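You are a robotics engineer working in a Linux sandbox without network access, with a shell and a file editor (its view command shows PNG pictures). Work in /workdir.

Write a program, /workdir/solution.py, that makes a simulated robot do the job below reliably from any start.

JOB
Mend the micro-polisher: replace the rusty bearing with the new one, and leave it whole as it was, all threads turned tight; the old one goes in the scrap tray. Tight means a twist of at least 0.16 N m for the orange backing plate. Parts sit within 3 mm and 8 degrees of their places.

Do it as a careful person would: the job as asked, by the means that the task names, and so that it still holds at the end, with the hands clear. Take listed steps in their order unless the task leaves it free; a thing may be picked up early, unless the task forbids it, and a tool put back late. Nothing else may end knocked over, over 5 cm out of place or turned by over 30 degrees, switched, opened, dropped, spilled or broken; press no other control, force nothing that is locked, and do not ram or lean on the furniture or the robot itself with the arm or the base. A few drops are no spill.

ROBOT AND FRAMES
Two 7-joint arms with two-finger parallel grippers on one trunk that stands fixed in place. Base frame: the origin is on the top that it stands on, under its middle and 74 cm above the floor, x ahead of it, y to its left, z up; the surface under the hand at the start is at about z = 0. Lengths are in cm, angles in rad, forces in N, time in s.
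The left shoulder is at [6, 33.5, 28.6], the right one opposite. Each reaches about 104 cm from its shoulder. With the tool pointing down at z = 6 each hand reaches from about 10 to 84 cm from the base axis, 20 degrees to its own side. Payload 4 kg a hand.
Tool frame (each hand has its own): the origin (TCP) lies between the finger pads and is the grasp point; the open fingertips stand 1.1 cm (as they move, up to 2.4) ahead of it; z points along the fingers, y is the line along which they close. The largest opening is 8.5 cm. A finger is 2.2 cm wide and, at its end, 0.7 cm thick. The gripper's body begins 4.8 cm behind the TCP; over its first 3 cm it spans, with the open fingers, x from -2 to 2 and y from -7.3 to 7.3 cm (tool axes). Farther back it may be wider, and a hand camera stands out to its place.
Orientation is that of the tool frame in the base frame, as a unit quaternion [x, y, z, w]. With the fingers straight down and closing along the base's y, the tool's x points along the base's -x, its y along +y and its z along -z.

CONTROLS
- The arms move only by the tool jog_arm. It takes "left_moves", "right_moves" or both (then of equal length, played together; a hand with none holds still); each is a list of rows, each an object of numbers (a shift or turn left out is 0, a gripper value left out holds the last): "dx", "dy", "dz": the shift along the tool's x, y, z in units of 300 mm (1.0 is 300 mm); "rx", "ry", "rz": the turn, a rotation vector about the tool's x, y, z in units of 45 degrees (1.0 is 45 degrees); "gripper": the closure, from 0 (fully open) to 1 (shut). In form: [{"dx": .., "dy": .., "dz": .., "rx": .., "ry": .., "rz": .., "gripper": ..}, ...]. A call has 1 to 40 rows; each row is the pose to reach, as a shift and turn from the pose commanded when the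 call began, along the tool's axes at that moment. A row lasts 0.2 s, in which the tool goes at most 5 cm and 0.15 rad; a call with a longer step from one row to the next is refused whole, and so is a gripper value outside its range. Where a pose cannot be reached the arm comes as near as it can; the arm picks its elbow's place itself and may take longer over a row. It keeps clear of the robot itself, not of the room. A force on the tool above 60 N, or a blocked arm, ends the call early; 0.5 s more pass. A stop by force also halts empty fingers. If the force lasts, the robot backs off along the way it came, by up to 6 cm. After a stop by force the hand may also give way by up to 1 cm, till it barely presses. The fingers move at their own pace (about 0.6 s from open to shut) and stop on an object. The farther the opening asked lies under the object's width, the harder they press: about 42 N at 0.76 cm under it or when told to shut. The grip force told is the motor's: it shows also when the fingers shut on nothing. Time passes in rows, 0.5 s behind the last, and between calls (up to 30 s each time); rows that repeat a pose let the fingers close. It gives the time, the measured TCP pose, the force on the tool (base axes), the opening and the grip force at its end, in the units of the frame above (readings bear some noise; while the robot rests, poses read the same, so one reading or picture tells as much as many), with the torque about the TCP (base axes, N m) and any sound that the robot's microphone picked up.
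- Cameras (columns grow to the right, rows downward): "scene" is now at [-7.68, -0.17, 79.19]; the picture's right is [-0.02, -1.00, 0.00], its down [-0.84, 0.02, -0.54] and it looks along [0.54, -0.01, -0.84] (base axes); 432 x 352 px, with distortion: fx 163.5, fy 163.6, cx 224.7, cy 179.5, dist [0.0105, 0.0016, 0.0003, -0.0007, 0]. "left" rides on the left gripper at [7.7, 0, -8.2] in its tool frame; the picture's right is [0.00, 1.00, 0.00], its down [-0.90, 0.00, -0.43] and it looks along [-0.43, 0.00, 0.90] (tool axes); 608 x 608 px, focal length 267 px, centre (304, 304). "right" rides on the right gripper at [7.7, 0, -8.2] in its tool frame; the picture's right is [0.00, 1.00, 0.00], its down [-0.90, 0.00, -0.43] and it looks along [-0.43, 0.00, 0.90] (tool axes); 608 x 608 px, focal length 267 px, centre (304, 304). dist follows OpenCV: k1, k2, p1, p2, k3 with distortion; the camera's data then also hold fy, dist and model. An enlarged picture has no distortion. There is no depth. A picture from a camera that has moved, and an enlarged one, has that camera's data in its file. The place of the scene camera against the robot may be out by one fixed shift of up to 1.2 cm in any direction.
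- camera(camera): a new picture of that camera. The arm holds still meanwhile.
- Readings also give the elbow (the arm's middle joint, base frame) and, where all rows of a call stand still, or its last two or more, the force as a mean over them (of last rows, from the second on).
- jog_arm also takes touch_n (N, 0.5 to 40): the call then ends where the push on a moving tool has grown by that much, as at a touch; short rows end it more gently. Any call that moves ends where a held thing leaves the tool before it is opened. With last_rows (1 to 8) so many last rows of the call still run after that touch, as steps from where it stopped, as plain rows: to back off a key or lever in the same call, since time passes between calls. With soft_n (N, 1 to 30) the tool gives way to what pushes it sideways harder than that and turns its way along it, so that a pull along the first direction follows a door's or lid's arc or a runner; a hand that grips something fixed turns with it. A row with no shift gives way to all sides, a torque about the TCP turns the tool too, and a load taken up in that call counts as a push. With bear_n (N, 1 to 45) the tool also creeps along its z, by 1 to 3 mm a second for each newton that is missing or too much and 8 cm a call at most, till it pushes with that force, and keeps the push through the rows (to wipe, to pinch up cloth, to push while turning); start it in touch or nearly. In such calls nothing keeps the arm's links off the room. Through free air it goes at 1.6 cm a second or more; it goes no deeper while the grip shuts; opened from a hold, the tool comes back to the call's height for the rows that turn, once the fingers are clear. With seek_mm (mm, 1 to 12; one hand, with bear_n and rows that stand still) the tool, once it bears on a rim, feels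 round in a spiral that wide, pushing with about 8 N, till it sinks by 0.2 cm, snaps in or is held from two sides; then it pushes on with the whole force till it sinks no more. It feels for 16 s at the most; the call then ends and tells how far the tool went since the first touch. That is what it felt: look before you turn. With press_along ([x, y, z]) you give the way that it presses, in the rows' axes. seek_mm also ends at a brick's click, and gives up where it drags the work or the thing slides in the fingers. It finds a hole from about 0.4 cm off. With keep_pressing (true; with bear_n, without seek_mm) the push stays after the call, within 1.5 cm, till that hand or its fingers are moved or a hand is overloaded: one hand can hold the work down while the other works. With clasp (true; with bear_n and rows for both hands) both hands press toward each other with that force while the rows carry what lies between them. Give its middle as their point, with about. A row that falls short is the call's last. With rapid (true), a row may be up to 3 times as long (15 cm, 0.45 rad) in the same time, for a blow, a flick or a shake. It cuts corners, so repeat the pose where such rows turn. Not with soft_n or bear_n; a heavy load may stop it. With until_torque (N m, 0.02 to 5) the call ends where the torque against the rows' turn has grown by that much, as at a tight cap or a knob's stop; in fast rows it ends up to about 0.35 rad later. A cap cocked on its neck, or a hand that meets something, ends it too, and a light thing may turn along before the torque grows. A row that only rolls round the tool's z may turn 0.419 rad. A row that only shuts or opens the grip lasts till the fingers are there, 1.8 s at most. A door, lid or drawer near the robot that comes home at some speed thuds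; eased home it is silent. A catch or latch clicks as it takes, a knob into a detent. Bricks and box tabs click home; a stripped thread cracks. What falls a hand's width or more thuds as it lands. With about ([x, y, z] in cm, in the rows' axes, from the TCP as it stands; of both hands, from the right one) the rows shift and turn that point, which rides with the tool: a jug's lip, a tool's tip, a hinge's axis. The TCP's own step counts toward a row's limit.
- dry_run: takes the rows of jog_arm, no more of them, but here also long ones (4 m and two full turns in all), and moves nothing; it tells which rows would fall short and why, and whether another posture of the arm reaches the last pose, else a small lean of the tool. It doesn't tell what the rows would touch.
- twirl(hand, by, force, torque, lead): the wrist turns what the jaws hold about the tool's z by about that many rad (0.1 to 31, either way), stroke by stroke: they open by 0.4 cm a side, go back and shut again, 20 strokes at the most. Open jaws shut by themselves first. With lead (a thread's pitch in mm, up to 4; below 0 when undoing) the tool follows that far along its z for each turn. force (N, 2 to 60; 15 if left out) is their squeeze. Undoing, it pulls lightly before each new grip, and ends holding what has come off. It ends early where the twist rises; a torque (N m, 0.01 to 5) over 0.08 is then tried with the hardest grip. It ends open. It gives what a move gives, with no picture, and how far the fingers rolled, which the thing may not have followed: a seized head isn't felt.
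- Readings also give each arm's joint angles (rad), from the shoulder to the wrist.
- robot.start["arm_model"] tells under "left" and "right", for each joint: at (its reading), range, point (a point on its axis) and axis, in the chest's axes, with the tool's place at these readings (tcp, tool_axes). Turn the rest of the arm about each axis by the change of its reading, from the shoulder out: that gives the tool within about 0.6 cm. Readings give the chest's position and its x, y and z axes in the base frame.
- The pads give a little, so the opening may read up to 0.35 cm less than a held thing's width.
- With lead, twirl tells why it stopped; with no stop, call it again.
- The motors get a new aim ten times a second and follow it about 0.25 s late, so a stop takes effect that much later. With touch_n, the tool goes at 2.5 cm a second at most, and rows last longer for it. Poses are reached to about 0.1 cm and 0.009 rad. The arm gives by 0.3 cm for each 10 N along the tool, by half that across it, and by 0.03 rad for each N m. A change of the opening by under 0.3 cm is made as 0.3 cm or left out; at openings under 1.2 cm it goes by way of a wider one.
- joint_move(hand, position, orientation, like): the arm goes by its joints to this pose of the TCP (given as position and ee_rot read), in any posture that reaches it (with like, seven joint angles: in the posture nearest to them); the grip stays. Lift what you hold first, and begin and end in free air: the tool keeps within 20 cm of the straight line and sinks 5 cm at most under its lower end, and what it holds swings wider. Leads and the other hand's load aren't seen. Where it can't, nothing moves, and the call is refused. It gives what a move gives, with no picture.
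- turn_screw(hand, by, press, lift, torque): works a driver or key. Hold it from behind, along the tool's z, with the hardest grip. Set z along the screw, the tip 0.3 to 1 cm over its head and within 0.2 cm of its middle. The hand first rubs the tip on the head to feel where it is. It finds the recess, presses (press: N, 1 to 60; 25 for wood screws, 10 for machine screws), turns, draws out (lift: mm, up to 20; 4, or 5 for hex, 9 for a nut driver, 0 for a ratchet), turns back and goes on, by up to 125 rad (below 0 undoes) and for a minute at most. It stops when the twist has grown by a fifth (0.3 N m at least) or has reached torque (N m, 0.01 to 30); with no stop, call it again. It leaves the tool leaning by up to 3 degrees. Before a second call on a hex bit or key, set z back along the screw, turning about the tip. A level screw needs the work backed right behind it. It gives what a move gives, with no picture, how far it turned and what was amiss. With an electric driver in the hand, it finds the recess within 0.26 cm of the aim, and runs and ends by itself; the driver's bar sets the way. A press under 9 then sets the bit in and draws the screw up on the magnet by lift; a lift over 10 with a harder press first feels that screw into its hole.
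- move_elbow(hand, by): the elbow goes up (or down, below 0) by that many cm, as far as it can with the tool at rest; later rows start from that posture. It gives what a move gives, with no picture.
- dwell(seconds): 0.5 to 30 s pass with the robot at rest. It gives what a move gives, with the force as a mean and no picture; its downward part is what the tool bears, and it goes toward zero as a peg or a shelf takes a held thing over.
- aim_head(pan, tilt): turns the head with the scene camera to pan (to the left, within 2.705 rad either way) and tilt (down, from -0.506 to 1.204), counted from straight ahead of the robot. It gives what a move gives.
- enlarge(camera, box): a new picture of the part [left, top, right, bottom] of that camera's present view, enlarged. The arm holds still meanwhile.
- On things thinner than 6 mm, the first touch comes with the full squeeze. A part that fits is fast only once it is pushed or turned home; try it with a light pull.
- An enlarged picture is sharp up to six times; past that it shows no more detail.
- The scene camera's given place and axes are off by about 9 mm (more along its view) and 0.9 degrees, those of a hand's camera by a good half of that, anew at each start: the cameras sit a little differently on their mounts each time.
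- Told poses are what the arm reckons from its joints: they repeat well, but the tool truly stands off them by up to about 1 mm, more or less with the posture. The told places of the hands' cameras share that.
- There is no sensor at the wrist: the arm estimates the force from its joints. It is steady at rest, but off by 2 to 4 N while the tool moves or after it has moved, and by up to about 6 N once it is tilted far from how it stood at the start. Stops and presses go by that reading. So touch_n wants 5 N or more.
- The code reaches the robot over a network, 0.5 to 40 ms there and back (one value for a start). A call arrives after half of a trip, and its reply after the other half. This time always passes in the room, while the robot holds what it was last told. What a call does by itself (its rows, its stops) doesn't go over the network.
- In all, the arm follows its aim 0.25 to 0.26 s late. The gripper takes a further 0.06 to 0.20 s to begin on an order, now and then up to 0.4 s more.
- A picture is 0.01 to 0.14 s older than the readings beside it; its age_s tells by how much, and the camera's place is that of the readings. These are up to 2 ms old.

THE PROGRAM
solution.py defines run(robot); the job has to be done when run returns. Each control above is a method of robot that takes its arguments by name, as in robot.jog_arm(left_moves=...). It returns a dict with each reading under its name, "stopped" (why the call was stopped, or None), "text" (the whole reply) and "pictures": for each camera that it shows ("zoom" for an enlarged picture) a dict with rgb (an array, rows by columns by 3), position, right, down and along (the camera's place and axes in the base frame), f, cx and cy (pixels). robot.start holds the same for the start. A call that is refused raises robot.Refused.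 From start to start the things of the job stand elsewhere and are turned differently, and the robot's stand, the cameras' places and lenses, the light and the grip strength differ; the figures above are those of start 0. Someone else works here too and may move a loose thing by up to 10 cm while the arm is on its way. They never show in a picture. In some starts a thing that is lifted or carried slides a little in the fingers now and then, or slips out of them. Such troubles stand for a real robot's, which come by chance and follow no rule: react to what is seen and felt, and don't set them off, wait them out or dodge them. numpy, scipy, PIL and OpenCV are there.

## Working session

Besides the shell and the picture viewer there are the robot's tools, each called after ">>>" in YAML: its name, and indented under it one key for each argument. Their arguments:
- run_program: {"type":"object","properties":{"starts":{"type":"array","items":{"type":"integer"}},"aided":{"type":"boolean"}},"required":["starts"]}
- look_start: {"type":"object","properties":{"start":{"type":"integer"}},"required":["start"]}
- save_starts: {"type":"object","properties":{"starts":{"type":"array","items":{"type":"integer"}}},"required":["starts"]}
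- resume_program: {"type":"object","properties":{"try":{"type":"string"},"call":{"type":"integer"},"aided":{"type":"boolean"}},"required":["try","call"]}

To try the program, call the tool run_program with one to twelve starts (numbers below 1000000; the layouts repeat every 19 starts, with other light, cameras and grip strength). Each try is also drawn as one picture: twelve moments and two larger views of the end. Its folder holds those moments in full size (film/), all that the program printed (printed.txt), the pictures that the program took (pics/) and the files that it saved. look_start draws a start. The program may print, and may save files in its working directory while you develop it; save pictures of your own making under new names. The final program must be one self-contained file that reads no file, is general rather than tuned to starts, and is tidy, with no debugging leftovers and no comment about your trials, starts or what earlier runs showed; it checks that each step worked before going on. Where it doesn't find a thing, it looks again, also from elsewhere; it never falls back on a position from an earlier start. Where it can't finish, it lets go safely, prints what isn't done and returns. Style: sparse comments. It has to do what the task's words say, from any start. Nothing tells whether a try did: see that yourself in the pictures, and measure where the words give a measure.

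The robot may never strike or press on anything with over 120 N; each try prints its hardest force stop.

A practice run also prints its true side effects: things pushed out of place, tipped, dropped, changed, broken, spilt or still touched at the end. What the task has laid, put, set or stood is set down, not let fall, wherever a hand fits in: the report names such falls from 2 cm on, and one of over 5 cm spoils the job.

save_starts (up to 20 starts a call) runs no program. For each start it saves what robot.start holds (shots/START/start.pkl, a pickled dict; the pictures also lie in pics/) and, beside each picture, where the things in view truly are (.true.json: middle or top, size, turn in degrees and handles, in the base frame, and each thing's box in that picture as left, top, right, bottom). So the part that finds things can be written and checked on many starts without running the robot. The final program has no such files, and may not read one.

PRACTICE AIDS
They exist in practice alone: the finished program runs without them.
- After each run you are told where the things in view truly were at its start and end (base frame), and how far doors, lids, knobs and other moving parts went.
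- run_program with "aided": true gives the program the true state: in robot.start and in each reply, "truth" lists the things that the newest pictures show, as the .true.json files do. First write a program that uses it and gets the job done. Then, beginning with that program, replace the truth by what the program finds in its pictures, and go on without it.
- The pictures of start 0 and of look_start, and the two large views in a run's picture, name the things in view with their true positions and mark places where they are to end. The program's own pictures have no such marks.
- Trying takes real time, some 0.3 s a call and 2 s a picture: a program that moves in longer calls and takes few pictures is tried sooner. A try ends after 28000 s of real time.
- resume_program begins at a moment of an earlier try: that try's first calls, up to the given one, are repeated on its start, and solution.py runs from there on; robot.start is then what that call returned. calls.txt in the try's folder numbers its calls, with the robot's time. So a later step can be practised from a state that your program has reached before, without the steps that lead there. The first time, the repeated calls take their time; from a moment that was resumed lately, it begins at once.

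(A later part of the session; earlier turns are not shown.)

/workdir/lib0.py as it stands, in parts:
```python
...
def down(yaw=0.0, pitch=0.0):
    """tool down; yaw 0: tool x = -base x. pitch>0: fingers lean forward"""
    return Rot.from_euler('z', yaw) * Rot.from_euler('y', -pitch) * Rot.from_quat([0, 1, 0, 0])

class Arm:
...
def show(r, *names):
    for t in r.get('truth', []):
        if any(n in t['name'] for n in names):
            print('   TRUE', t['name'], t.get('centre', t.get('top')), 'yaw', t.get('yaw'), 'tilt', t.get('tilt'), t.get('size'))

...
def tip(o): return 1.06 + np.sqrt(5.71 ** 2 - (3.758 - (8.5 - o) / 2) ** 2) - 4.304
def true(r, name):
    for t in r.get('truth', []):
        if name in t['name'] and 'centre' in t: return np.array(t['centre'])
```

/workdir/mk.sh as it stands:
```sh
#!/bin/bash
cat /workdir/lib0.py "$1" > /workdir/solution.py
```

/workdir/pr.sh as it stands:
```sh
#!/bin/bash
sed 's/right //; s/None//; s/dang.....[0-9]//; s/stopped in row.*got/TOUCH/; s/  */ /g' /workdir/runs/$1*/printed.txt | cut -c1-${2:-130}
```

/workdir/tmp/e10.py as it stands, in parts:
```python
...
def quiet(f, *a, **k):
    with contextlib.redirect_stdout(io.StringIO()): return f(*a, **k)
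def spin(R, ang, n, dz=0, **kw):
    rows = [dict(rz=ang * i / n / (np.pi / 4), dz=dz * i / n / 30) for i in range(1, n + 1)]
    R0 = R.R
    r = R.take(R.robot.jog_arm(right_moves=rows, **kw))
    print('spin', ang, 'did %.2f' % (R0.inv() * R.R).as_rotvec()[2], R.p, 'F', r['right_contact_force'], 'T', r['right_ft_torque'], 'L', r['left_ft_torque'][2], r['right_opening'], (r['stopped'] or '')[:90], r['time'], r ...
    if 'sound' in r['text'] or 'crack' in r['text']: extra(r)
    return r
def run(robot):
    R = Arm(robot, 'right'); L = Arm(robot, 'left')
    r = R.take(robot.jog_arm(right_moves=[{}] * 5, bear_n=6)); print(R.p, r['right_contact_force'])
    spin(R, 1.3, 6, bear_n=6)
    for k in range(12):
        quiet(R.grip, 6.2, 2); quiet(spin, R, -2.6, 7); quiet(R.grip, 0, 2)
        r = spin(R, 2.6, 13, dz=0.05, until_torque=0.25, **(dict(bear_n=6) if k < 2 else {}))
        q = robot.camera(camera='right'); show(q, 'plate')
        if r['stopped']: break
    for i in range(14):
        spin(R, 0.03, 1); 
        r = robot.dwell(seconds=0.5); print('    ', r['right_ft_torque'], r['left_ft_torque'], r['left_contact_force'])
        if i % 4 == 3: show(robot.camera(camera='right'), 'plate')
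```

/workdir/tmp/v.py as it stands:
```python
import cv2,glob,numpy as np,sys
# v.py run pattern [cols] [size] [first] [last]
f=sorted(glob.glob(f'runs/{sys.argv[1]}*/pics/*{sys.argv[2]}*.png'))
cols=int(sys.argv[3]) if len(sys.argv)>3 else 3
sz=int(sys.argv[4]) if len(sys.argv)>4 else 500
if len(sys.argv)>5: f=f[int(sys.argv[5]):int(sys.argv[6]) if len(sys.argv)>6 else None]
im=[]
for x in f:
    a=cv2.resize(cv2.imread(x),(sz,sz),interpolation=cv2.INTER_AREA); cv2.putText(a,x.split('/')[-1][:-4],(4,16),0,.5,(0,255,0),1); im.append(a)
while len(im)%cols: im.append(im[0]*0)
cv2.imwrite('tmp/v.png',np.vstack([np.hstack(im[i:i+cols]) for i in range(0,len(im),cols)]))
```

```bash
cd /workdir; ./pr.sh 013 200 | head -36;  tail -1 runs/013_start1/calls.txt
```

```text
[49.8 -7.12 14.74] [-1.1, -0.6, 5.5]
spin 1.3 did 1.29 [49.77 -7.14 14.72] F [-1.7, -0.4, 5.2] T [0.14, 0.12, -0.1] L 0.13 5.07 517.3 
spin 2.6 did 2.60 [49.8 -7.13 14.27] F [-1.9, -2.5, 8.3] T [0.23, -0.04, -0.05] L -0.69 5.15 529.3 
 TRUE orange backing plate [49.8, -7.1, 12.3] yaw 121.0 tilt 0 [5.2, 5.1, 2.6]
spin 2.6 did 0.79 [49.76 -7.13 13.97] F [0.5, -1.1, -0.5] T [0.17, -0.08, 0.02] L -0.04 5.15 stopped in row 5 (hand): the torque grew by the amount asked; the commanded pose is 537.7 
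 TRUE orange backing plate [49.8, -7.1, 12.3] yaw 76.0 tilt 0 [5.2, 5.1, 2.6]
spin 0.03 did 0.03 [49.75 -7.13 13.95] F [0.3, -0.7, -0.8] T [0.06, -0.04, -0.02] L -0.07 5.15 538.5 
 [0.06, -0.04, -0.04] [0.67, 0.54, -0.05] [0.9, 1.6, 20.7]
spin 0.03 did 0.03 [49.74 -7.13 13.95] F [1.4, -1.6, -1.0] T [0.27, 0.24, -0.05] L -0.09 5.15 540.2 
 [0.22, 0.18, -0.05] [0.55, 0.52, -0.04] [0.8, 1.9, 20.6]
spin 0.03 did 0.03 [49.74 -7.13 13.95] F [0.4, 0.1, -1.7] T [-0.03, -0.07, -0.06] L -0.2 5.15 541.9 
 [-0.01, -0.1, -0.06] [-0.04, -0.16, -0.29] [-1.0, 4.2, 21.4]
spin 0.03 did 0.04 [49.74 -7.14 13.95] F [0.3, -1.4, -0.8] T [0.02, 0.02, -0.06] L -0.18 5.15 543.6 
 [0.05, -0.02, -0.09] [-0.07, -0.19, -0.27] [-1.1, 4.2, 21.4]
 TRUE orange backing plate [49.8, -7.1, 12.3] yaw 69.0 tilt 0 [5.2, 5.1, 2.6]
spin 0.03 did 0.03 [49.73 -7.13 13.95] F [-0.5, -0.4, -2.0] T [0.03, -0.14, 0.03] L -0.27 5.15 545.3 
 [-0.03, -0.15, 0.03] [0.64, 0.42, -0.16] [0.4, 1.7, 20.4]
spin 0.03 did 0.03 [49.73 -7.13 13.95] F [-0.8, -0.1, -1.4] T [0.02, -0.22, 0.01] L -0.22 5.15 547.1 
 [0.02, -0.24, -0.01] [-0.5, -0.18, -0.29] [0.4, 4.0, 19.1]
spin 0.03 did 0.03 [49.73 -7.13 13.94] F [1.1, -1.8, -1.5] T [0.22, 0.09, 0.03] L -0.33 5.15 548.8 
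 [0.24, 0.06, 0.05] [-0.14, -0.17, -0.29] [-1.3, 4.5, 21.7]
spin 0.03 did 0.03 [49.72 -7.13 13.94] F [0.6, -2.6, -1.8] T [0.34, -0.05, 0.05] L -0.51 5.15 550.5 
 [0.34, -0.06, 0.04] [0.22, -0.16, -0.39] [-1.1, 4.0, 21.8]
 TRUE orange backing plate [49.8, -7.1, 12.3] yaw 62.0 tilt 0 [5.2, 5.1, 2.6]
spin 0.03 did 0.03 [49.72 -7.13 13.94] F [0.2, -0.3, -0.7] T [0.09, -0.03, 0.07] L -0.28 5.15 552.2 
 [0.01, -0.06, 0.07] [0.6, 0.44, -0.22] [0.4, 1.8, 20.5]
spin 0.03 did 0.03 [49.72 -7.13 13.94] F [-1.4, -1.5, -0.4] T [0.34, -0.22, 0.0] L -0.35 5.15 553.9 
 [0.35, -0.25, 0.0] [-0.03, -0.21, -0.48] [-1.3, 4.2, 21.3]
spin 0.03 did 0.03 [49.72 -7.12 13.94] F [0.5, -1.4, 0.3] T [0.23, 0.05, -0.01] L -0.18 5.15 555.6 
 [0.34, 0.1, -0.01] [-0.16, -0.19, -0.34] [0.1, 2.7, 18.7]
spin 0.03 did 0.03 [49.71 -7.13 13.94] F [1.0, -0.9, -1.0] T [0.16, 0.06, -0.07] L -0.43 5.15 557.4 
 [0.19, -0.02, -0.07] [0.87, 0.38, -0.23] [-1.2, 2.6, 23.2]
 TRUE orange backing plate [49.8, -7.1, 12.3] yaw 55.0 tilt 0 [5.2, 5.1, 2.6]
spin 0.03 did 0.03 [49.71 -7.12 13.94] F [-0.1, -1.3, -0.7] T [0.24, -0.14, -0.15] L -0.17 5.15 559.1 
 [0.3, -0.15, -0.16] [-0.44, -0.15, -0.34] [-0.1, 3.8, 19.5]
spin 0.03 did 0.04 [49.71 -7.12 13.94] F [0.7, -0.9, -0.2] T [0.07, 0.05, -0.17] L -0.26 5.15 560.8 
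375 561.8 s dwell
```

```bash
cd /workdir; python3 - <<'E'
s=open('tmp/e10.py').read()
s=s[:s.index('def run')]+'''
def run(robot):
    R = Arm(robot, 'right'); L = Arm(robot, 'left')
    quiet(R.grip, 6.2, 1); quiet(fine, R, R.p * [1, 1, 0] + [0, 0, 14.4], down(np.radians(-16) + np.pi + 1.3))
    for k in range(14):
        quiet(R.grip, 0, 1)
        r = spin(R, 2.6, 16, dz=0.05, until_torque=0.45)
        if k > 5 or r['stopped']: show(robot.camera(camera='right'), 'plate')
        if r['stopped']: break
        quiet(R.grip, 6.2, 1); quiet(spin, R, -2.6, 7)
    for i in range(22):
        r = spin(R, 0.03, 1); 
        if i % 3 == 2: show(robot.camera(camera='right'), 'plate')
'''
open('tmp/e11.py','w').write(s)
E
./mk.sh tmp/e11.py
```

```text
(no output)
```

>>> resume_program:
  try: "013_start1"
  call: 375
  aided: true

```text
start 1: the program ran to its end; ended at 657 s after 65 calls; force stops 0; side effects: spot polisher is still touched; spot plate is still touched; picture: runs/014_start1/film.png
truly, at the start (base frame, cm): micro-polisher middle [40.4, -4.5, 5.8], turned -16.0 degrees; new bearing middle [65.5, -6.2, 1.1], turned 0.0 degrees; bearing cover middle [49.8, -7.2, 6.8], turned -16.0 degrees; blue dust seal middle [49.8, -7.2, 8.0], turned -16.0 degrees; brass counterweight middle [50.3, -7.3, 9.0], turned -16.0 degrees; white spacer middle [49.8, -7.2, 10.0], turned -16.0 degrees; orange backing plate middle [49.8, -7.2, 11.9], turned -16.0 degrees; yellow foam pad middle [49.8, -7.2, 14.2], turned -16.0 degrees; scrap tray top [66.9, 7.6, 0.4], turned 3.0 degrees; polisher leaflet middle [48.3, 28.1, 13.3], turned 0.0 degrees; teal parts tray middle [65.5, -6.2, 0.6], turned 0.0 degrees
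truly, at the end (base frame, cm): micro-polisher middle [40.3, -4.4, 5.8], turned -17.0 degrees; new bearing middle [49.7, -7.4, 6.3], turned -3.0 degrees; bearing cover middle [53.0, -32.5, 0.7], turned -17.0 degrees; blue dust seal middle [49.7, -7.4, 7.5], turned -18.0 degrees; brass counterweight middle [50.1, -7.6, 8.5], turned -18.0 degrees; white spacer middle [49.7, -7.4, 9.5], turned -18.0 degrees; orange backing plate middle [49.7, -7.4, 11.9], turned -18.0 degrees; yellow foam pad middle [52.1, -20.0, 1.0], turned -16.0 degrees; rusty bearing middle [63.1, 4.3, 1.1], turned -17.0 degrees; scrap tray top [66.9, 7.6, 0.4], turned 3.0 degrees; teal parts tray middle [65.3, -6.3, 0.6], turned 0.0 degrees; scrap tray middle [66.9, 7.6, 1.2], turned 3.0 degrees; polisher leaflet middle [48.3, 28.1, 13.3], turned 0.0 degrees
 2.6]
spin 0.03 did 0.04 [49.72 -7.25 13.93] F [0.5, -5.2, -2.1] T [-0.03, 0.21, 1.06] L -0.79 5.15  643.5 None
spin 0.03 did 0.03 [49.68 -7.2  13.93] F [-1.6, -5.3, 0.4] T [0.11, 0.01, 1.08] L -0.45 5.15  644.2 None
spin 0.03 did 0.03 [49.67 -7.16 13.92] F [-0.1, -4.3, -1.1] T [-0.1, 0.29, 0.88] L -0.58 5.15  644.9 None
   TRUE orange backing plate [49.7, -7.2, 11.9] yaw -18.0 tilt 0 [5.2, 5.1, 2.6]
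spin 0.03 did 0.04 [49.64 -7.16 13.91] F [-2.5, -4.0, 0.2] T [0.01, 0.13, 0.84] L -0.54 5.21  645.6 None
spin 0.03 did 0.03 [49.69 -7.21 13.91] F [-0.4, -4.9, -1.8] T [0.17, 0.0, 0.8] L -0.48 5.21  646.3 None
spin 0.03 did 0.03 [49.7  -7.23 13.91] F [-1.1, -5.1, -1.5] T [0.15, -0.04, 0.88] L -0.49 5.21  647.0 None
   TRUE orange backing plate [49.7, -7.3, 11.9] yaw -18.0 tilt 0 [5.2, 5.1, 2.6]
spin 0.03 did 0.04 [49.7  -7.25 13.91] F [-1.7, -3.9, -0.6] T [0.0, -0.01, 0.8] L -0.5 5.15  647.8 None
spin 0.03 did 0.03 [49.71 -7.24 13.91] F [-0.8, -5.5, -1.7] T [0.23, 0.1, 0.75] L -0.73 5.15  648.5 None
spin 0.03 did 0.04 [49.69 -7.2  13.91] F [-2.6, -5.4, -0.9] T [0.44, -0.2, 0.64] L -0.61 5.12  649.5 None
   TRUE orange backing plate [49.7, -7.3, 11.9] yaw -18.0 tilt 0 [5.2, 5.1, 2.6]
spin 0.03 did 0.03 [49.69 -7.17 13.92] F [-3.0, -3.2, -0.3] T [-0.03, -0.22, 0.65] L -0.53 5.12  650.2 None
spin 0.03 did 0.03 [49.68 -7.16 13.92] F [-0.7, -3.5, -0.1] T [0.29, 0.1, 0.8] L -0.6 5.07  651.1 None
spin 0.03 did 0.02 [49.7  -7.19 13.93] F [-1.1, -3.0, 0.4] T [0.12, 0.04, 1.09] L -0.44 5.04  651.8 None
   TRUE orange backing plate [49.7, -7.3, 11.9] yaw -18.0 tilt 0 [5.2, 5.1, 2.6]
spin 0.03 did 0.02 [49.7  -7.18 13.92] F [-1.4, -5.3, 0.4] T [0.2, 0.13, 1.22] L -0.54 5.07  652.5 None
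spin 0.03 did 0.02 [49.69 -7.16 13.92] F [-1.5, -4.9, -1.1] T [0.24, 0.03, 1.36] L -0.73 5.07  653.2 None
spin 0.03 did 0.03 [49.68 -7.22 13.92] F [-2.5, -4.4, -1.0] T [0.16, -0.13, 1.38] L -0.61 5.12  653.9 None
   TRUE orange backing plate [49.7, -7.3, 11.9] yaw -18.0 tilt 0 [5.2, 5.1, 2.6]
spin 0.03 did 0.03 [49.67 -7.21 13.91] F [-3.3, -6.0, -0.1] T [0.31, 0.01, 1.25] L -0.68 5.12  654.7 None
spin 0.03 did 0.04 [49.67 -7.18 13.9 ] F [-3.7, -4.5, -1.6] T [0.23, -0.08, 1.07] L -0.79 5.15  655.4 None
spin 0.03 did 0.03 [49.67 -7.15 13.9 ] F [-2.3, -4.5, -0.7] T [0.19, -0.09, 1.01] L -0.69 5.15  656.1 None
   TRUE orange backing plate [49.7, -7.3, 11.9] yaw -18.0 tilt 0 [5.2, 5.1, 2.6]
spin 0.03 did 0.03 [49.67 -7.15 13.89] F [-1.3, -3.2, -0.4] T [0.24, -0.02, 1.02] L -0.84 5.21  656.8 None
```

```bash
cd /workdir; ./pr.sh 014 150 | head -18;  grep -n camera runs/014_start1/calls.txt | tail -12 | tr '\n' ';'
```

```text
spin 2.6 did 2.60 [49.8 -7.15 14.33] F [-0.5, -4.7, 0.8] T [0.31, 0.49, -0.12] L 0.09 5.15 571.8 
spin 2.6 did 2.61 [49.79 -7.1 14.3 ] F [1.8, -3.1, 1.9] T [-0.06, 0.78, 0.01] L -0.12 5.07 581.4 
spin 2.6 did 2.60 [49.79 -7.07 14.2 ] F [3.7, -2.4, -0.5] T [0.22, 0.9, -0.02] L -0.22 5.12 591.0 
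spin 2.6 did 2.60 [49.78 -7.07 14.15] F [1.0, -2.4, -0.7] T [0.15, 0.13, -0.17] L -0.31 5.15 600.1 
spin 2.6 did 2.61 [49.78 -7.07 14.13] F [2.4, -5.8, -0.4] T [0.31, 0.33, 0.1] L -0.06 5.21 611.3 
spin 2.6 did 2.61 [49.79 -7.08 14.04] F [1.3, -4.8, 0.0] T [0.19, 0.53, -0.02] L -0.34 5.15 620.5 
spin 2.6 did 2.60 [49.76 -7.07 14.04] F [0.5, -1.6, -1.0] T [0.36, 0.14, -0.17] L -0.41 5.12 629.8 
 TRUE orange backing plate [49.8, -7.1, 11.9] yaw 87.0 tilt 0 [5.2, 5.1, 2.6]
spin 2.6 did 1.81 [49.76 -7.13 13.93] F [-0.6, -1.2, -2.7] T [-0.05, -0.19, -0.28] L -0.31 5.12 stopped in row 12 (hand): the torque grew by the amoun
 TRUE orange backing plate [49.7, -7.1, 11.9] yaw -16.0 tilt 0 [5.2, 5.1, 2.6]
spin 0.03 did 0.01 [49.76 -7.15 13.93] F [-0.3, -3.2, -2.3] T [0.08, -0.31, 0.36] L -0.29 5.12 641.2 
spin 0.03 did 0.01 [49.72 -7.22 13.94] F [0.5, -4.6, -2.7] T [0.23, -0.16, 0.97] L -0.41 5.12 641.9 
spin 0.03 did 0.03 [49.73 -7.24 13.94] F [-1.3, -7.2, -0.9] T [0.46, -0.27, 1.21] L -0.5 5.12 642.6 
 TRUE orange backing plate [49.7, -7.2, 11.9] yaw -17.0 tilt 0 [5.2, 5.1, 2.6]
spin 0.03 did 0.04 [49.72 -7.25 13.93] F [0.5, -5.2, -2.1] T [-0.03, 0.21, 1.06] L -0.79 5.15 643.5 
spin 0.03 did 0.03 [49.68 -7.2 13.93] F [-1.6, -5.3, 0.4] T [0.11, 0.01, 1.08] L -0.45 5.15 644.2 
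spin 0.03 did 0.03 [49.67 -7.16 13.92] F [-0.1, -4.3, -1.1] T [-0.1, 0.29, 0.88] L -0.58 5.15 644.9 
 TRUE orange backing plate [49.7, -7.2, 11.9] yaw -18.0 tilt 0 [5.2, 5.1, 2.6]
353:353 544.6 s camera;362:362 551.5 s camera;371:371 558.4 s camera;406:406 629.8 s camera;411:411 640.5 s camera;415:415 642.6 s camera;419:419 644.9 s camera;423:423 647.1 s camera;427:427 649.5 s camera;431:431 651.8 s camera;435:435 653.9 s camera;439:439 656.1 s camera;
```

```bash
cd /workdir; grep -ci "crack\|sound" runs/014_start1/printed.txt
cat > tmp/col.py <<'E'
import pickle,json,numpy as np,cv2
def proj(c,P):
    d=np.array(P,float)-c['position']; z=d@c['along']
    return c['cx']+c['f']*(d@c['right'])/z, c['cy']+c['f']*(d@c['down'])/z
for s in range(19):
    st=pickle.load(open(f'shots/{s}/start.pkl','rb'))
    for cam in ('left','right'):
        c=st['pictures'][cam]; T={t['name']:t for t in json.load(open(f'shots/{s}/pics/000_{cam}.true.json'))['things']}
        if 'micro-polisher' not in T or 'yellow foam pad' not in T: continue
        hsv=cv2.cvtColor(cv2.GaussianBlur(c['rgb'],(0,0),1.5).astype(np.float32)/255,cv2.COLOR_RGB2HSV)
        S=np.array(T['yellow foam pad']['centre'])*[1,1,0]; a=np.radians(T['micro-polisher']['yaw']); u=np.array([np.cos(a),np.sin(a),0]); n=np.array([-u[1],u[0],0])
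        pts={'pad':S+[0,0,15.2],'barrel':S-7*u+[0,0,5],'neck':S-16*u+[0,0,4.5],'w1':S-12*u+8*n,'w2':S-12*u-8*n}
        for k in('scrap tray','teal parts tray'):
            if k in T: pts[k[:4]]=np.array(T[k].get('centre',T[k].get('top')))*[1,1,0]+[2.5,0,.4]
        if 'polisher leaflet' in T:
            b=np.radians(T['polisher leaflet']['yaw']); pts['leaf']=np.array(T['polisher leaflet']['centre'])*[1,1,0]+np.array([np.sin(b),-np.cos(b),0])*9.2+[0,0,1]
        o=''
        for k,P in pts.items():
            x,y=proj(c,P)
            if 0<=x<608 and 0<=y<608: h=hsv[int(y),int(x)]; o+=' %s %3d %2d %2d|'%(k,h[0],h[1]*99,h[2]*99)
        print(s,cam[0],o)
import glob
j=json.load(open('runs/002_start16/pics/006_zoom.json')); c={k:np.array(v) for k,v in j.items()}
d=c['along']+c['down']*(608-82-c['cy'])/c['f']; print('top edge',c['position']+d*(26.5-c['position'][2])/d[2], 'front',56.2-9.65)
E
python3 tmp/col.py
```

```text
0
0 l  pad  56 59 90| barrel 294 23 55| neck  53 13 76| w1  36 33 68| w2  34 35 65| scra 354 60 79| teal 196 12 55| leaf  41  7 64|
0 r  pad  59 54 98| barrel 282 27 66| neck  73  7 86| w1  40 26 79| w2  35 29 73| scra 353 47 47| teal 228 11 69| leaf 200  4 76|
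1 l  pad  59 42 98| barrel 327 27 82| neck  59 14 98| w1  44 32 99| w2  32 47 90| scra 359 51 99| teal 173 20 69| leaf  38 22 88|
1 r  pad  59 16 98| barrel 326 25 92| neck  59  0 98| w1  59 21 98| w2  34 42 98| scra 358 40 98| teal 166  4 83| leaf  54  8 98|
2 l  pad  64 44 97| barrel 300 17 71| neck  59 13 87| w1  37 33 77| w2  39 32 81| scra 356 50 90| teal 184 47 76| leaf  46 14 67|
2 r  pad  61 45 96| barrel  62 44 97| neck  56 14 86| w1  35 37 79| w2  37 35 79| teal 183 58 66| leaf  49  8 79|
3 l  pad  58 56 99| barrel 321 24 67| neck  46 20 90| w1  33 38 78| w2  34 44 72| scra 359 51 96| leaf  40 16 80|
3 r  pad  59 59 99| barrel  32 61 70| neck  44 20 92| w1  59 61 99| w2  34 43 73| scra 358 53 95| teal 181 56 70| leaf  39 12 80|
4 l  pad  57 52 98| barrel 319 26 67| w1  34 37 73| scra 359 48 89| teal 180 50 73| leaf  43 13 74|
4 r  pad  61 41 90| barrel 315 21 68| neck  62 12 86| w1  39 35 78| w2  38 37 78| scra 358 45 89| teal   5 11 75|
5 l  pad  53 53 98| barrel 332 30 71| neck  34 26 95| w1  30 45 84| w2  29 49 80| scra   0 55 96| teal 173 21 62| leaf  26 20 83|
5 r  pad  59 36 98| barrel 316 24 78| neck  57 11 98| w1  35 35 95| w2  31 41 90| scra 357 48 98| teal 182 31 79|
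6 l  pad  55 57 85| barrel 319 20 57| w1  35 39 71| w2  34 42 60| scra 359 60 83| teal 178 51 57| leaf  42 14 71|
6 r  pad  61 46 98| barrel 322 23 68| neck  53 18 93| w1  39 37 89| w2  35 41 81| scra  35 29 19| teal 152 11 76| leaf  49 15 83|
7 l  pad  58 49 97| barrel 304 23 67| neck  47 15 88| w1  34 35 81| w2  33 36 68| scra 354 53 92| leaf  38  6 77|
7 r  pad  56  6 99| barrel 313 19 98| neck   0  0 99| w1  47 27 98| w2  35 34 98| scra   0 27 99| leaf  30 38 87|
8 l  pad  59 55 99| barrel 305 25 64| neck  47 16 88| w1  35 35 81| w2  33 37 79| scra 355 56 98| teal 185 44 72| leaf  37  9 79|
8 r  pad  59 52 97| barrel 293 22 61| neck  64 12 86| w1  41 29 83| w2  36 34 72| scra 356 55 90| teal 188 40 78| leaf  62 13 75|
9 l  barrel 296 24 78| neck  59  4 98| w1  42 26 98| w2  33 35 81| scra 353 49 98| teal 189 31 38| leaf  33  9 89|
9 r  pad  60 36 90| barrel 308 22 72| w1  61 34 90| scra 355 48 91| teal 240  2 68|
10 l  barrel 325 28 59| neck  43 24 83| w1  33 44 63| leaf  39 17 70|
10 r  pad  54 62 93| barrel 305 18 64| neck  51 15 84| w1  35 38 65| w2  37 35 72| scra 356 56 89| leaf  43  9 70|
11 l  pad  59 34 98| barrel 302 21 81| neck  59  1 98| w1  40 33 98| w2  35 37 91|
11 r  pad  60 50 92| barrel 306 21 62| neck  58 15 85| w1  40 34 82| w2  38 37 73| scra 358 47 85| leaf  49 11 76|
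12 l  pad  57 54 72| barrel 312 24 45| neck  49 17 66| w1  36 34 62| w2  34 42 56| scra 357 59 67| teal 181 54 47| leaf  45 11 59|
12 r  pad  59 48 98| barrel 328 24 76| neck  46 21 98| w1  35 37 97| w2  32 43 89| scra 358 52 99| teal   2 22 77| leaf  34 18 88|
13 l  pad  57 52 98| barrel 308 20 68| neck  50 15 90| w1  37 32 85| w2  33 36 75| scra 355 54 91| leaf  41  9 76|
13 r  pad  59 48 99| barrel 302 21 76| neck  59 11 98| w1  36 31 96| w2  34 34 85| leaf  48  6 90|
14 l  pad  55 56 92| barrel 314 22 64| neck  45 19 84| w1  36 36 81| w2  32 41 66| scra 356 51 85| teal 183 55 64| leaf  37  9 74|
14 r  pad  59 39 99| barrel 322 25 79| w1  59 40 98| w2  31 41 91| scra   0 45 99| teal 180 41 81|
15 l  pad  67 51 88| barrel 273 23 62| neck 107  9 79| w1  45 27 65| w2  46 27 66| scra 353 53 78| leaf 131  5 69|
15 r  pad  57  8 94| barrel 316 22 88| neck  59  1 88| w1  44 26 88| w2  37 33 91| scra 357 32 93| leaf  47  6 84|
16 l  pad  53 67 81| barrel 309 25 47| neck  48 18 64| w1  35 39 55| w2  38 38 58| leaf  42 12 53|
16 r  pad  53 65 96| barrel  46 60 76| w1  53 65 96| w2  36 41 67| scra 356 56 82| teal 183 58 59| leaf  39 10 64|
17 l  pad  58 51 86| barrel 320 22 59| neck  49 18 81| w1  37 39 71| w2  35 42 69| scra 358 60 81| teal  90  6 24| leaf  47 11 77|
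17 r  pad  59 33 99| barrel 328 26 77| neck  56 15 99| w1  34 42 93| w2  31 43 92| scra 359 48 99| teal 161 11 77| leaf  37 17 90|
18 l  barrel 290 23 51| w1  41 30 67| leaf  39 33 52|
18 r  pad  53 67 80| barrel  53 65 80| neck  47 16 57| w1  38 32 62| scra 356 55 66| leaf  42  9 54|
top edge [44.51601663  0.67445373 26.5       ] front 46.550000000000004
```

```bash
cd /workdir; ls; cat lib0.py; cat mk.sh pr.sh; ls runs tmp
```

```text
lib0.py
mk.sh
pics
pr.sh
runs
shots
solution.py
start0
tmp
import numpy as np, cv2
from scipy.spatial.transform import Rotation as Rot

def down(yaw=0.0, pitch=0.0):
    """tool down; yaw 0: tool x = -base x. pitch>0: fingers lean forward"""
    return Rot.from_euler('z', yaw) * Rot.from_euler('y', -pitch) * Rot.from_quat([0, 1, 0, 0])

class Arm:
    def __init__(s, robot, hand, r=None):
        s.robot, s.hand = robot, hand
        s.take(r or robot.start)
    def take(s, r):
        s.r = r
        s.p = np.array(r[s.hand + '_position'], float)
        s.R = Rot.from_quat(r[s.hand + '_ee_rot'])
        return r
    def rows(s, p, R, step=4.0, turn=0.14, grip=None):
        d = s.R.inv().apply(np.array(p, float) - s.p)
        w = (s.R.inv() * R).as_rotvec()
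        q7 = s.r[s.hand + '_joint angles'][6] * (1 if s.hand == 'left' else -1)
        if abs(q7 + w[2]) > 3.0 and abs(w[2]) > 0.5 and q7 * w[2] > 0:
            w = w * (1 - 2 * np.pi / np.linalg.norm(w))
        n = int(max(1, np.ceil(np.linalg.norm(d) / step), np.ceil(np.linalg.norm(w) / turn)))
        out = []
        for i in range(1, n + 1):
            a, b = d * i / n / 30, w * i / n / (np.pi / 4)
            row = dict(dx=a[0], dy=a[1], dz=a[2], rx=b[0], ry=b[1], rz=b[2])
            if grip is not None: row['gripper'] = grip
            out.append({k: float(v) for k, v in row.items()})
        return out
    def go(s, p, R=None, step=4.0, turn=0.14, grip=None, hold=0, **kw):
        R = s.R if R is None else R
        rows = s.rows(p, R, step, turn, grip)
        rows += [rows[-1]] * hold
        r = s.take(s.robot.jog_arm(**{s.hand + '_moves': rows}, **kw))
        if 'out of reach' in r['text']: extra(r); raise SystemExit
        print(s.hand, 'go', np.round(p, 2), '->', s.p, 'dang %.3f' % (s.R.inv() * R).magnitude(), r['stopped'], 'F', r[s.hand + '_contact_force'], 'T', r[s.hand + '_ft_torque'], 'op', r[s.hand + '_opening'], r[s.hand + '_grip_force'], 't', r['time'])
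        return r
    def grip(s, opening, n=4):
        r = s.take(s.robot.jog_arm(**{s.hand + '_moves': [dict(gripper=float(1 - opening / 8.5))] * n}))
        print(s.hand, 'grip', opening, '->', r[s.hand + '_opening'], r[s.hand + '_grip_force'], s.p, 'F', r[s.hand + '_contact_force'], 'T', r[s.hand + '_ft_torque'], r['stopped'])
        return r

def proj(c, P):
    d = np.array(P, float) - c['position']
    z = d @ c['along']
    return np.stack([c['cx'] + c['f'] * (d @ c['right']) / z, c['cy'] + c['f'] * (d @ c['down']) / z], -1)

def zoom(robot, cam, P, half):
    c = robot.camera(camera=cam)['pictures'][cam]
    u, v = proj(c, P)
    return robot.enlarge(camera=cam, box=[int(u - half), int(v - half), int(u + half), int(v + half)])

def show(r, *names):
    for t in r.get('truth', []):
        if any(n in t['name'] for n in names):
            print('   TRUE', t['name'], t.get('centre', t.get('top')), 'yaw', t.get('yaw'), 'tilt', t.get('tilt'), t.get('size'))

def extra(r):
    print('   TEXT', [l for l in r['text'].split('\n') if not l.startswith(('left_', 'right_', 'chest', 'head', 'time'))])

from scipy.optimize import least_squares
class Chain:
    def __init__(s, start, hand):
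        m = start['arm_model'][hand]
        o = np.array(start['chest position']); A = np.array(start['chest axes'])
        s.q0 = np.array(m['at']); s.lim = np.array(m['range'])
        s.pt = np.array(m['point']) @ A + o; s.ax = np.array(m['axis']) @ A
        s.ax /= np.linalg.norm(s.ax, axis=1)[:, None]
        s.tcp = np.array(m['tcp']) @ A + o; s.R0 = (np.array(m['tool_axes']) @ A).T
        s.side = 1 if hand == 'left' else -1
    def fk(s, q):
        Rs = Rot.from_rotvec(s.ax * (q - s.q0)[:, None]).as_matrix()
        R, t, pts = np.eye(3), np.zeros(3), []
        for i in range(7):
            pts.append(R @ s.pt[i] + t)
            t = t + R @ (s.pt[i] - Rs[i] @ s.pt[i]); R = R @ Rs[i]
        return R @ s.tcp + t, R @ s.R0, np.array(pts)
    def ik(s, p, R, seeds=None, margin=0.15):
        Rm = R.as_matrix(); out = []
        def res(q):
            a, B, pts = s.fk(q)
            return np.r_[a - p, 30 * Rot.from_matrix(B @ Rm.T).as_rotvec(), 0.01 * (pts[3] - [6, s.side * 45, 90]), 0.03 * q[[0, 2, 4]]]
        az = np.arctan2(p[1] - s.pt[0][1], p[0] - s.pt[0][0])
        for q7 in (-2, 0, 2):
            f = least_squares(res, [-s.side * az, 0.5, 0, 1.4, 0, 1.2, q7], bounds=(s.lim[:, 0] + margin, s.lim[:, 1] - margin), max_nfev=60)
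            out.append((f.cost, np.linalg.norm(f.fun[:6]), f.x))
        return min(out, key=lambda x: x[0])[1:]

def jmove(a, ch, p, R):
    e, q = ch.ik(np.array(p, float), R)
    r = a.take(a.robot.joint_move(hand=a.hand, position=[float(x) for x in p], orientation=[float(x) for x in R.as_quat()], like=[float(x) for x in q]))
    print(a.hand, 'jmove', np.round(p, 2), 'err %.2f' % e, q.round(2), '->', a.p, r[a.hand + '_joint angles'], r[a.hand + '_elbow'], r['time']); extra(r)
    return r

def rel(a, d, n=1, hold=0, yaw=0.0, **kw):
    return a.go(a.p + d, Rot.from_euler('z', yaw) * a.R, step=max(np.linalg.norm(d) / n, 1e-3) * 1.0001, hold=hold, **kw)

def fine(a, p, R=None, n=3):
    R = a.R if R is None else R
    for i in range(n):
        r = a.go(p, R)
        if np.linalg.norm(a.p - p) < 0.05: break
    return r

def tip(o): return 1.06 + np.sqrt(5.71 ** 2 - (3.758 - (8.5 - o) / 2) ** 2) - 4.304
def true(r, name):
    for t in r.get('truth', []):
        if name in t['name'] and 'centre' in t: return np.array(t['centre'])
#!/bin/bash
cat /workdir/lib0.py "$1" > /workdir/solution.py
#!/bin/bash
sed 's/right //; s/None//; s/dang.....[0-9]//; s/stopped in row.*got/TOUCH/; s/  */ /g' /workdir/runs/$1*/printed.txt | cut -c1-${2:-130}
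runs:
002_start16
003_start1
004_start1
005_start1
006_start1
007_start1
008_start1
009_start1
010_start1
011_start1
012_start1
013_start1
014_start1

tmp:
col.py
e1.py
e10.py
e11.py
e2.py
e3.py
e4.py
e5.py
e6.py
e7.py
e8.py
e9.py
leaf.png
m0.png
m1.png
m2.png
m3.png
mont.py
ov.py
pol.png
v.png
v.py
```

```bash
cd /workdir; cat tmp/e11.py; cat tmp/v.py; cat shots/1/pics/000_scene.true.json | head -c 5000
```

```text
import io, contextlib
def quiet(f, *a, **k):
    with contextlib.redirect_stdout(io.StringIO()): return f(*a, **k)
def spin(R, ang, n, dz=0, **kw):
    rows = [dict(rz=ang * i / n / (np.pi / 4), dz=dz * i / n / 30) for i in range(1, n + 1)]
    R0 = R.R
    r = R.take(R.robot.jog_arm(right_moves=rows, **kw))
    print('spin', ang, 'did %.2f' % (R0.inv() * R.R).as_rotvec()[2], R.p, 'F', r['right_contact_force'], 'T', r['right_ft_torque'], 'L', r['left_ft_torque'][2], r['right_opening'], (r['stopped'] or '')[:90], r['time'], r.get('sound'))
    if 'sound' in r['text'] or 'crack' in r['text']: extra(r)
    return r

def run(robot):
    R = Arm(robot, 'right'); L = Arm(robot, 'left')
    quiet(R.grip, 6.2, 1); quiet(fine, R, R.p * [1, 1, 0] + [0, 0, 14.4], down(np.radians(-16) + np.pi + 1.3))
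    for k in range(14):
        quiet(R.grip, 0, 1)
        r = spin(R, 2.6, 16, dz=0.05, until_torque=0.45)
        if k > 5 or r['stopped']: show(robot.camera(camera='right'), 'plate')
        if r['stopped']: break
        quiet(R.grip, 6.2, 1); quiet(spin, R, -2.6, 7)
    for i in range(22):
        r = spin(R, 0.03, 1); 
        if i % 3 == 2: show(robot.camera(camera='right'), 'plate')
import cv2,glob,numpy as np,sys
# v.py run pattern [cols] [size] [first] [last]
f=sorted(glob.glob(f'runs/{sys.argv[1]}*/pics/*{sys.argv[2]}*.png'))
cols=int(sys.argv[3]) if len(sys.argv)>3 else 3
sz=int(sys.argv[4]) if len(sys.argv)>4 else 500
if len(sys.argv)>5: f=f[int(sys.argv[5]):int(sys.argv[6]) if len(sys.argv)>6 else None]
im=[]
for x in f:
    a=cv2.resize(cv2.imread(x),(sz,sz),interpolation=cv2.INTER_AREA); cv2.putText(a,x.split('/')[-1][:-4],(4,16),0,.5,(0,255,0),1); im.append(a)
while len(im)%cols: im.append(im[0]*0)
cv2.imwrite('tmp/v.png',np.vstack([np.hstack(im[i:i+cols]) for i in range(0,len(im),cols)]))
{"time_s": 0.0, "things": [{"name": "micro-polisher", "centre": [40.4, -4.5, 5.8], "size": [26.8, 5.8, 11.6], "yaw": -16.0, "tilt": 0, "foot_top_z": [0.0, 11.6], "box": [234, 163, 262, 213]}, {"name": "new bearing", "centre": [65.5, -6.2, 1.1], "size": [3.0, 3.0, 1.4], "yaw": 0.0, "tilt": 0, "foot_top_z": [0.4, 1.8], "box": [251, 148, 256, 154]}, {"name": "bearing cover", "centre": [49.8, -7.2, 6.8], "size": [4.3, 4.3, 1.4], "yaw": -16.0, "tilt": 0, "foot_top_z": [6.1, 7.5], "box": [251, 162, 260, 171]}, {"name": "blue dust seal", "centre": [49.8, -7.2, 8.0], "size": [3.4, 3.4, 0.9], "yaw": -16.0, "tilt": 0, "foot_top_z": [7.5, 8.4]}, {"name": "brass counterweight", "centre": [50.3, -7.3, 9.0], "size": [3.8, 4.2, 1.1], "yaw": -16.0, "tilt": 0, "foot_top_z": [8.4, 9.5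]}, {"name": "white spacer", "centre": [49.8, -7.2, 10.0], "size": [2.2, 2.2, 1.0], "yaw": -16.0, "tilt": 0, "foot_top_z": [9.5, 10.5]}, {"name": "orange backing plate", "centre": [49.8, -7.2, 11.9], "size": [5.2, 5.1, 2.6], "yaw": -16.0, "tilt": 0, "foot_top_z": [10.6, 13.2]}, {"name": "yellow foam pad", "centre": [49.8, -7.2, 14.2], "size": [5.4, 5.3, 2.0], "yaw": -16.0, "tilt": 0, "foot_top_z": [13.2, 15.2], "box": [252, 151, 264, 162]}, {"name": "scrap tray", "top": [66.9, 7.6, 0.4], "size": [11.4, 10.4], "yaw": 3.0}, {"name": "polisher leaflet", "centre": [48.3, 28.1, 13.3], "size": [42.0, 19.3, 26.5], "yaw": 0.0, "tilt": 0, "foot_top_z": [0.0, 26.5], "box": [147, 109, 212, 207]}, {"name": "teal parts tray", "centre": [65.5, -6.2, 0.6], "size": [10.0, 10.0, 1.2], "yaw": 0.0, "tilt": 0, "foot_top_z": [0.0, 1.2], "box": [244, 144, 262, 158]}]}
```

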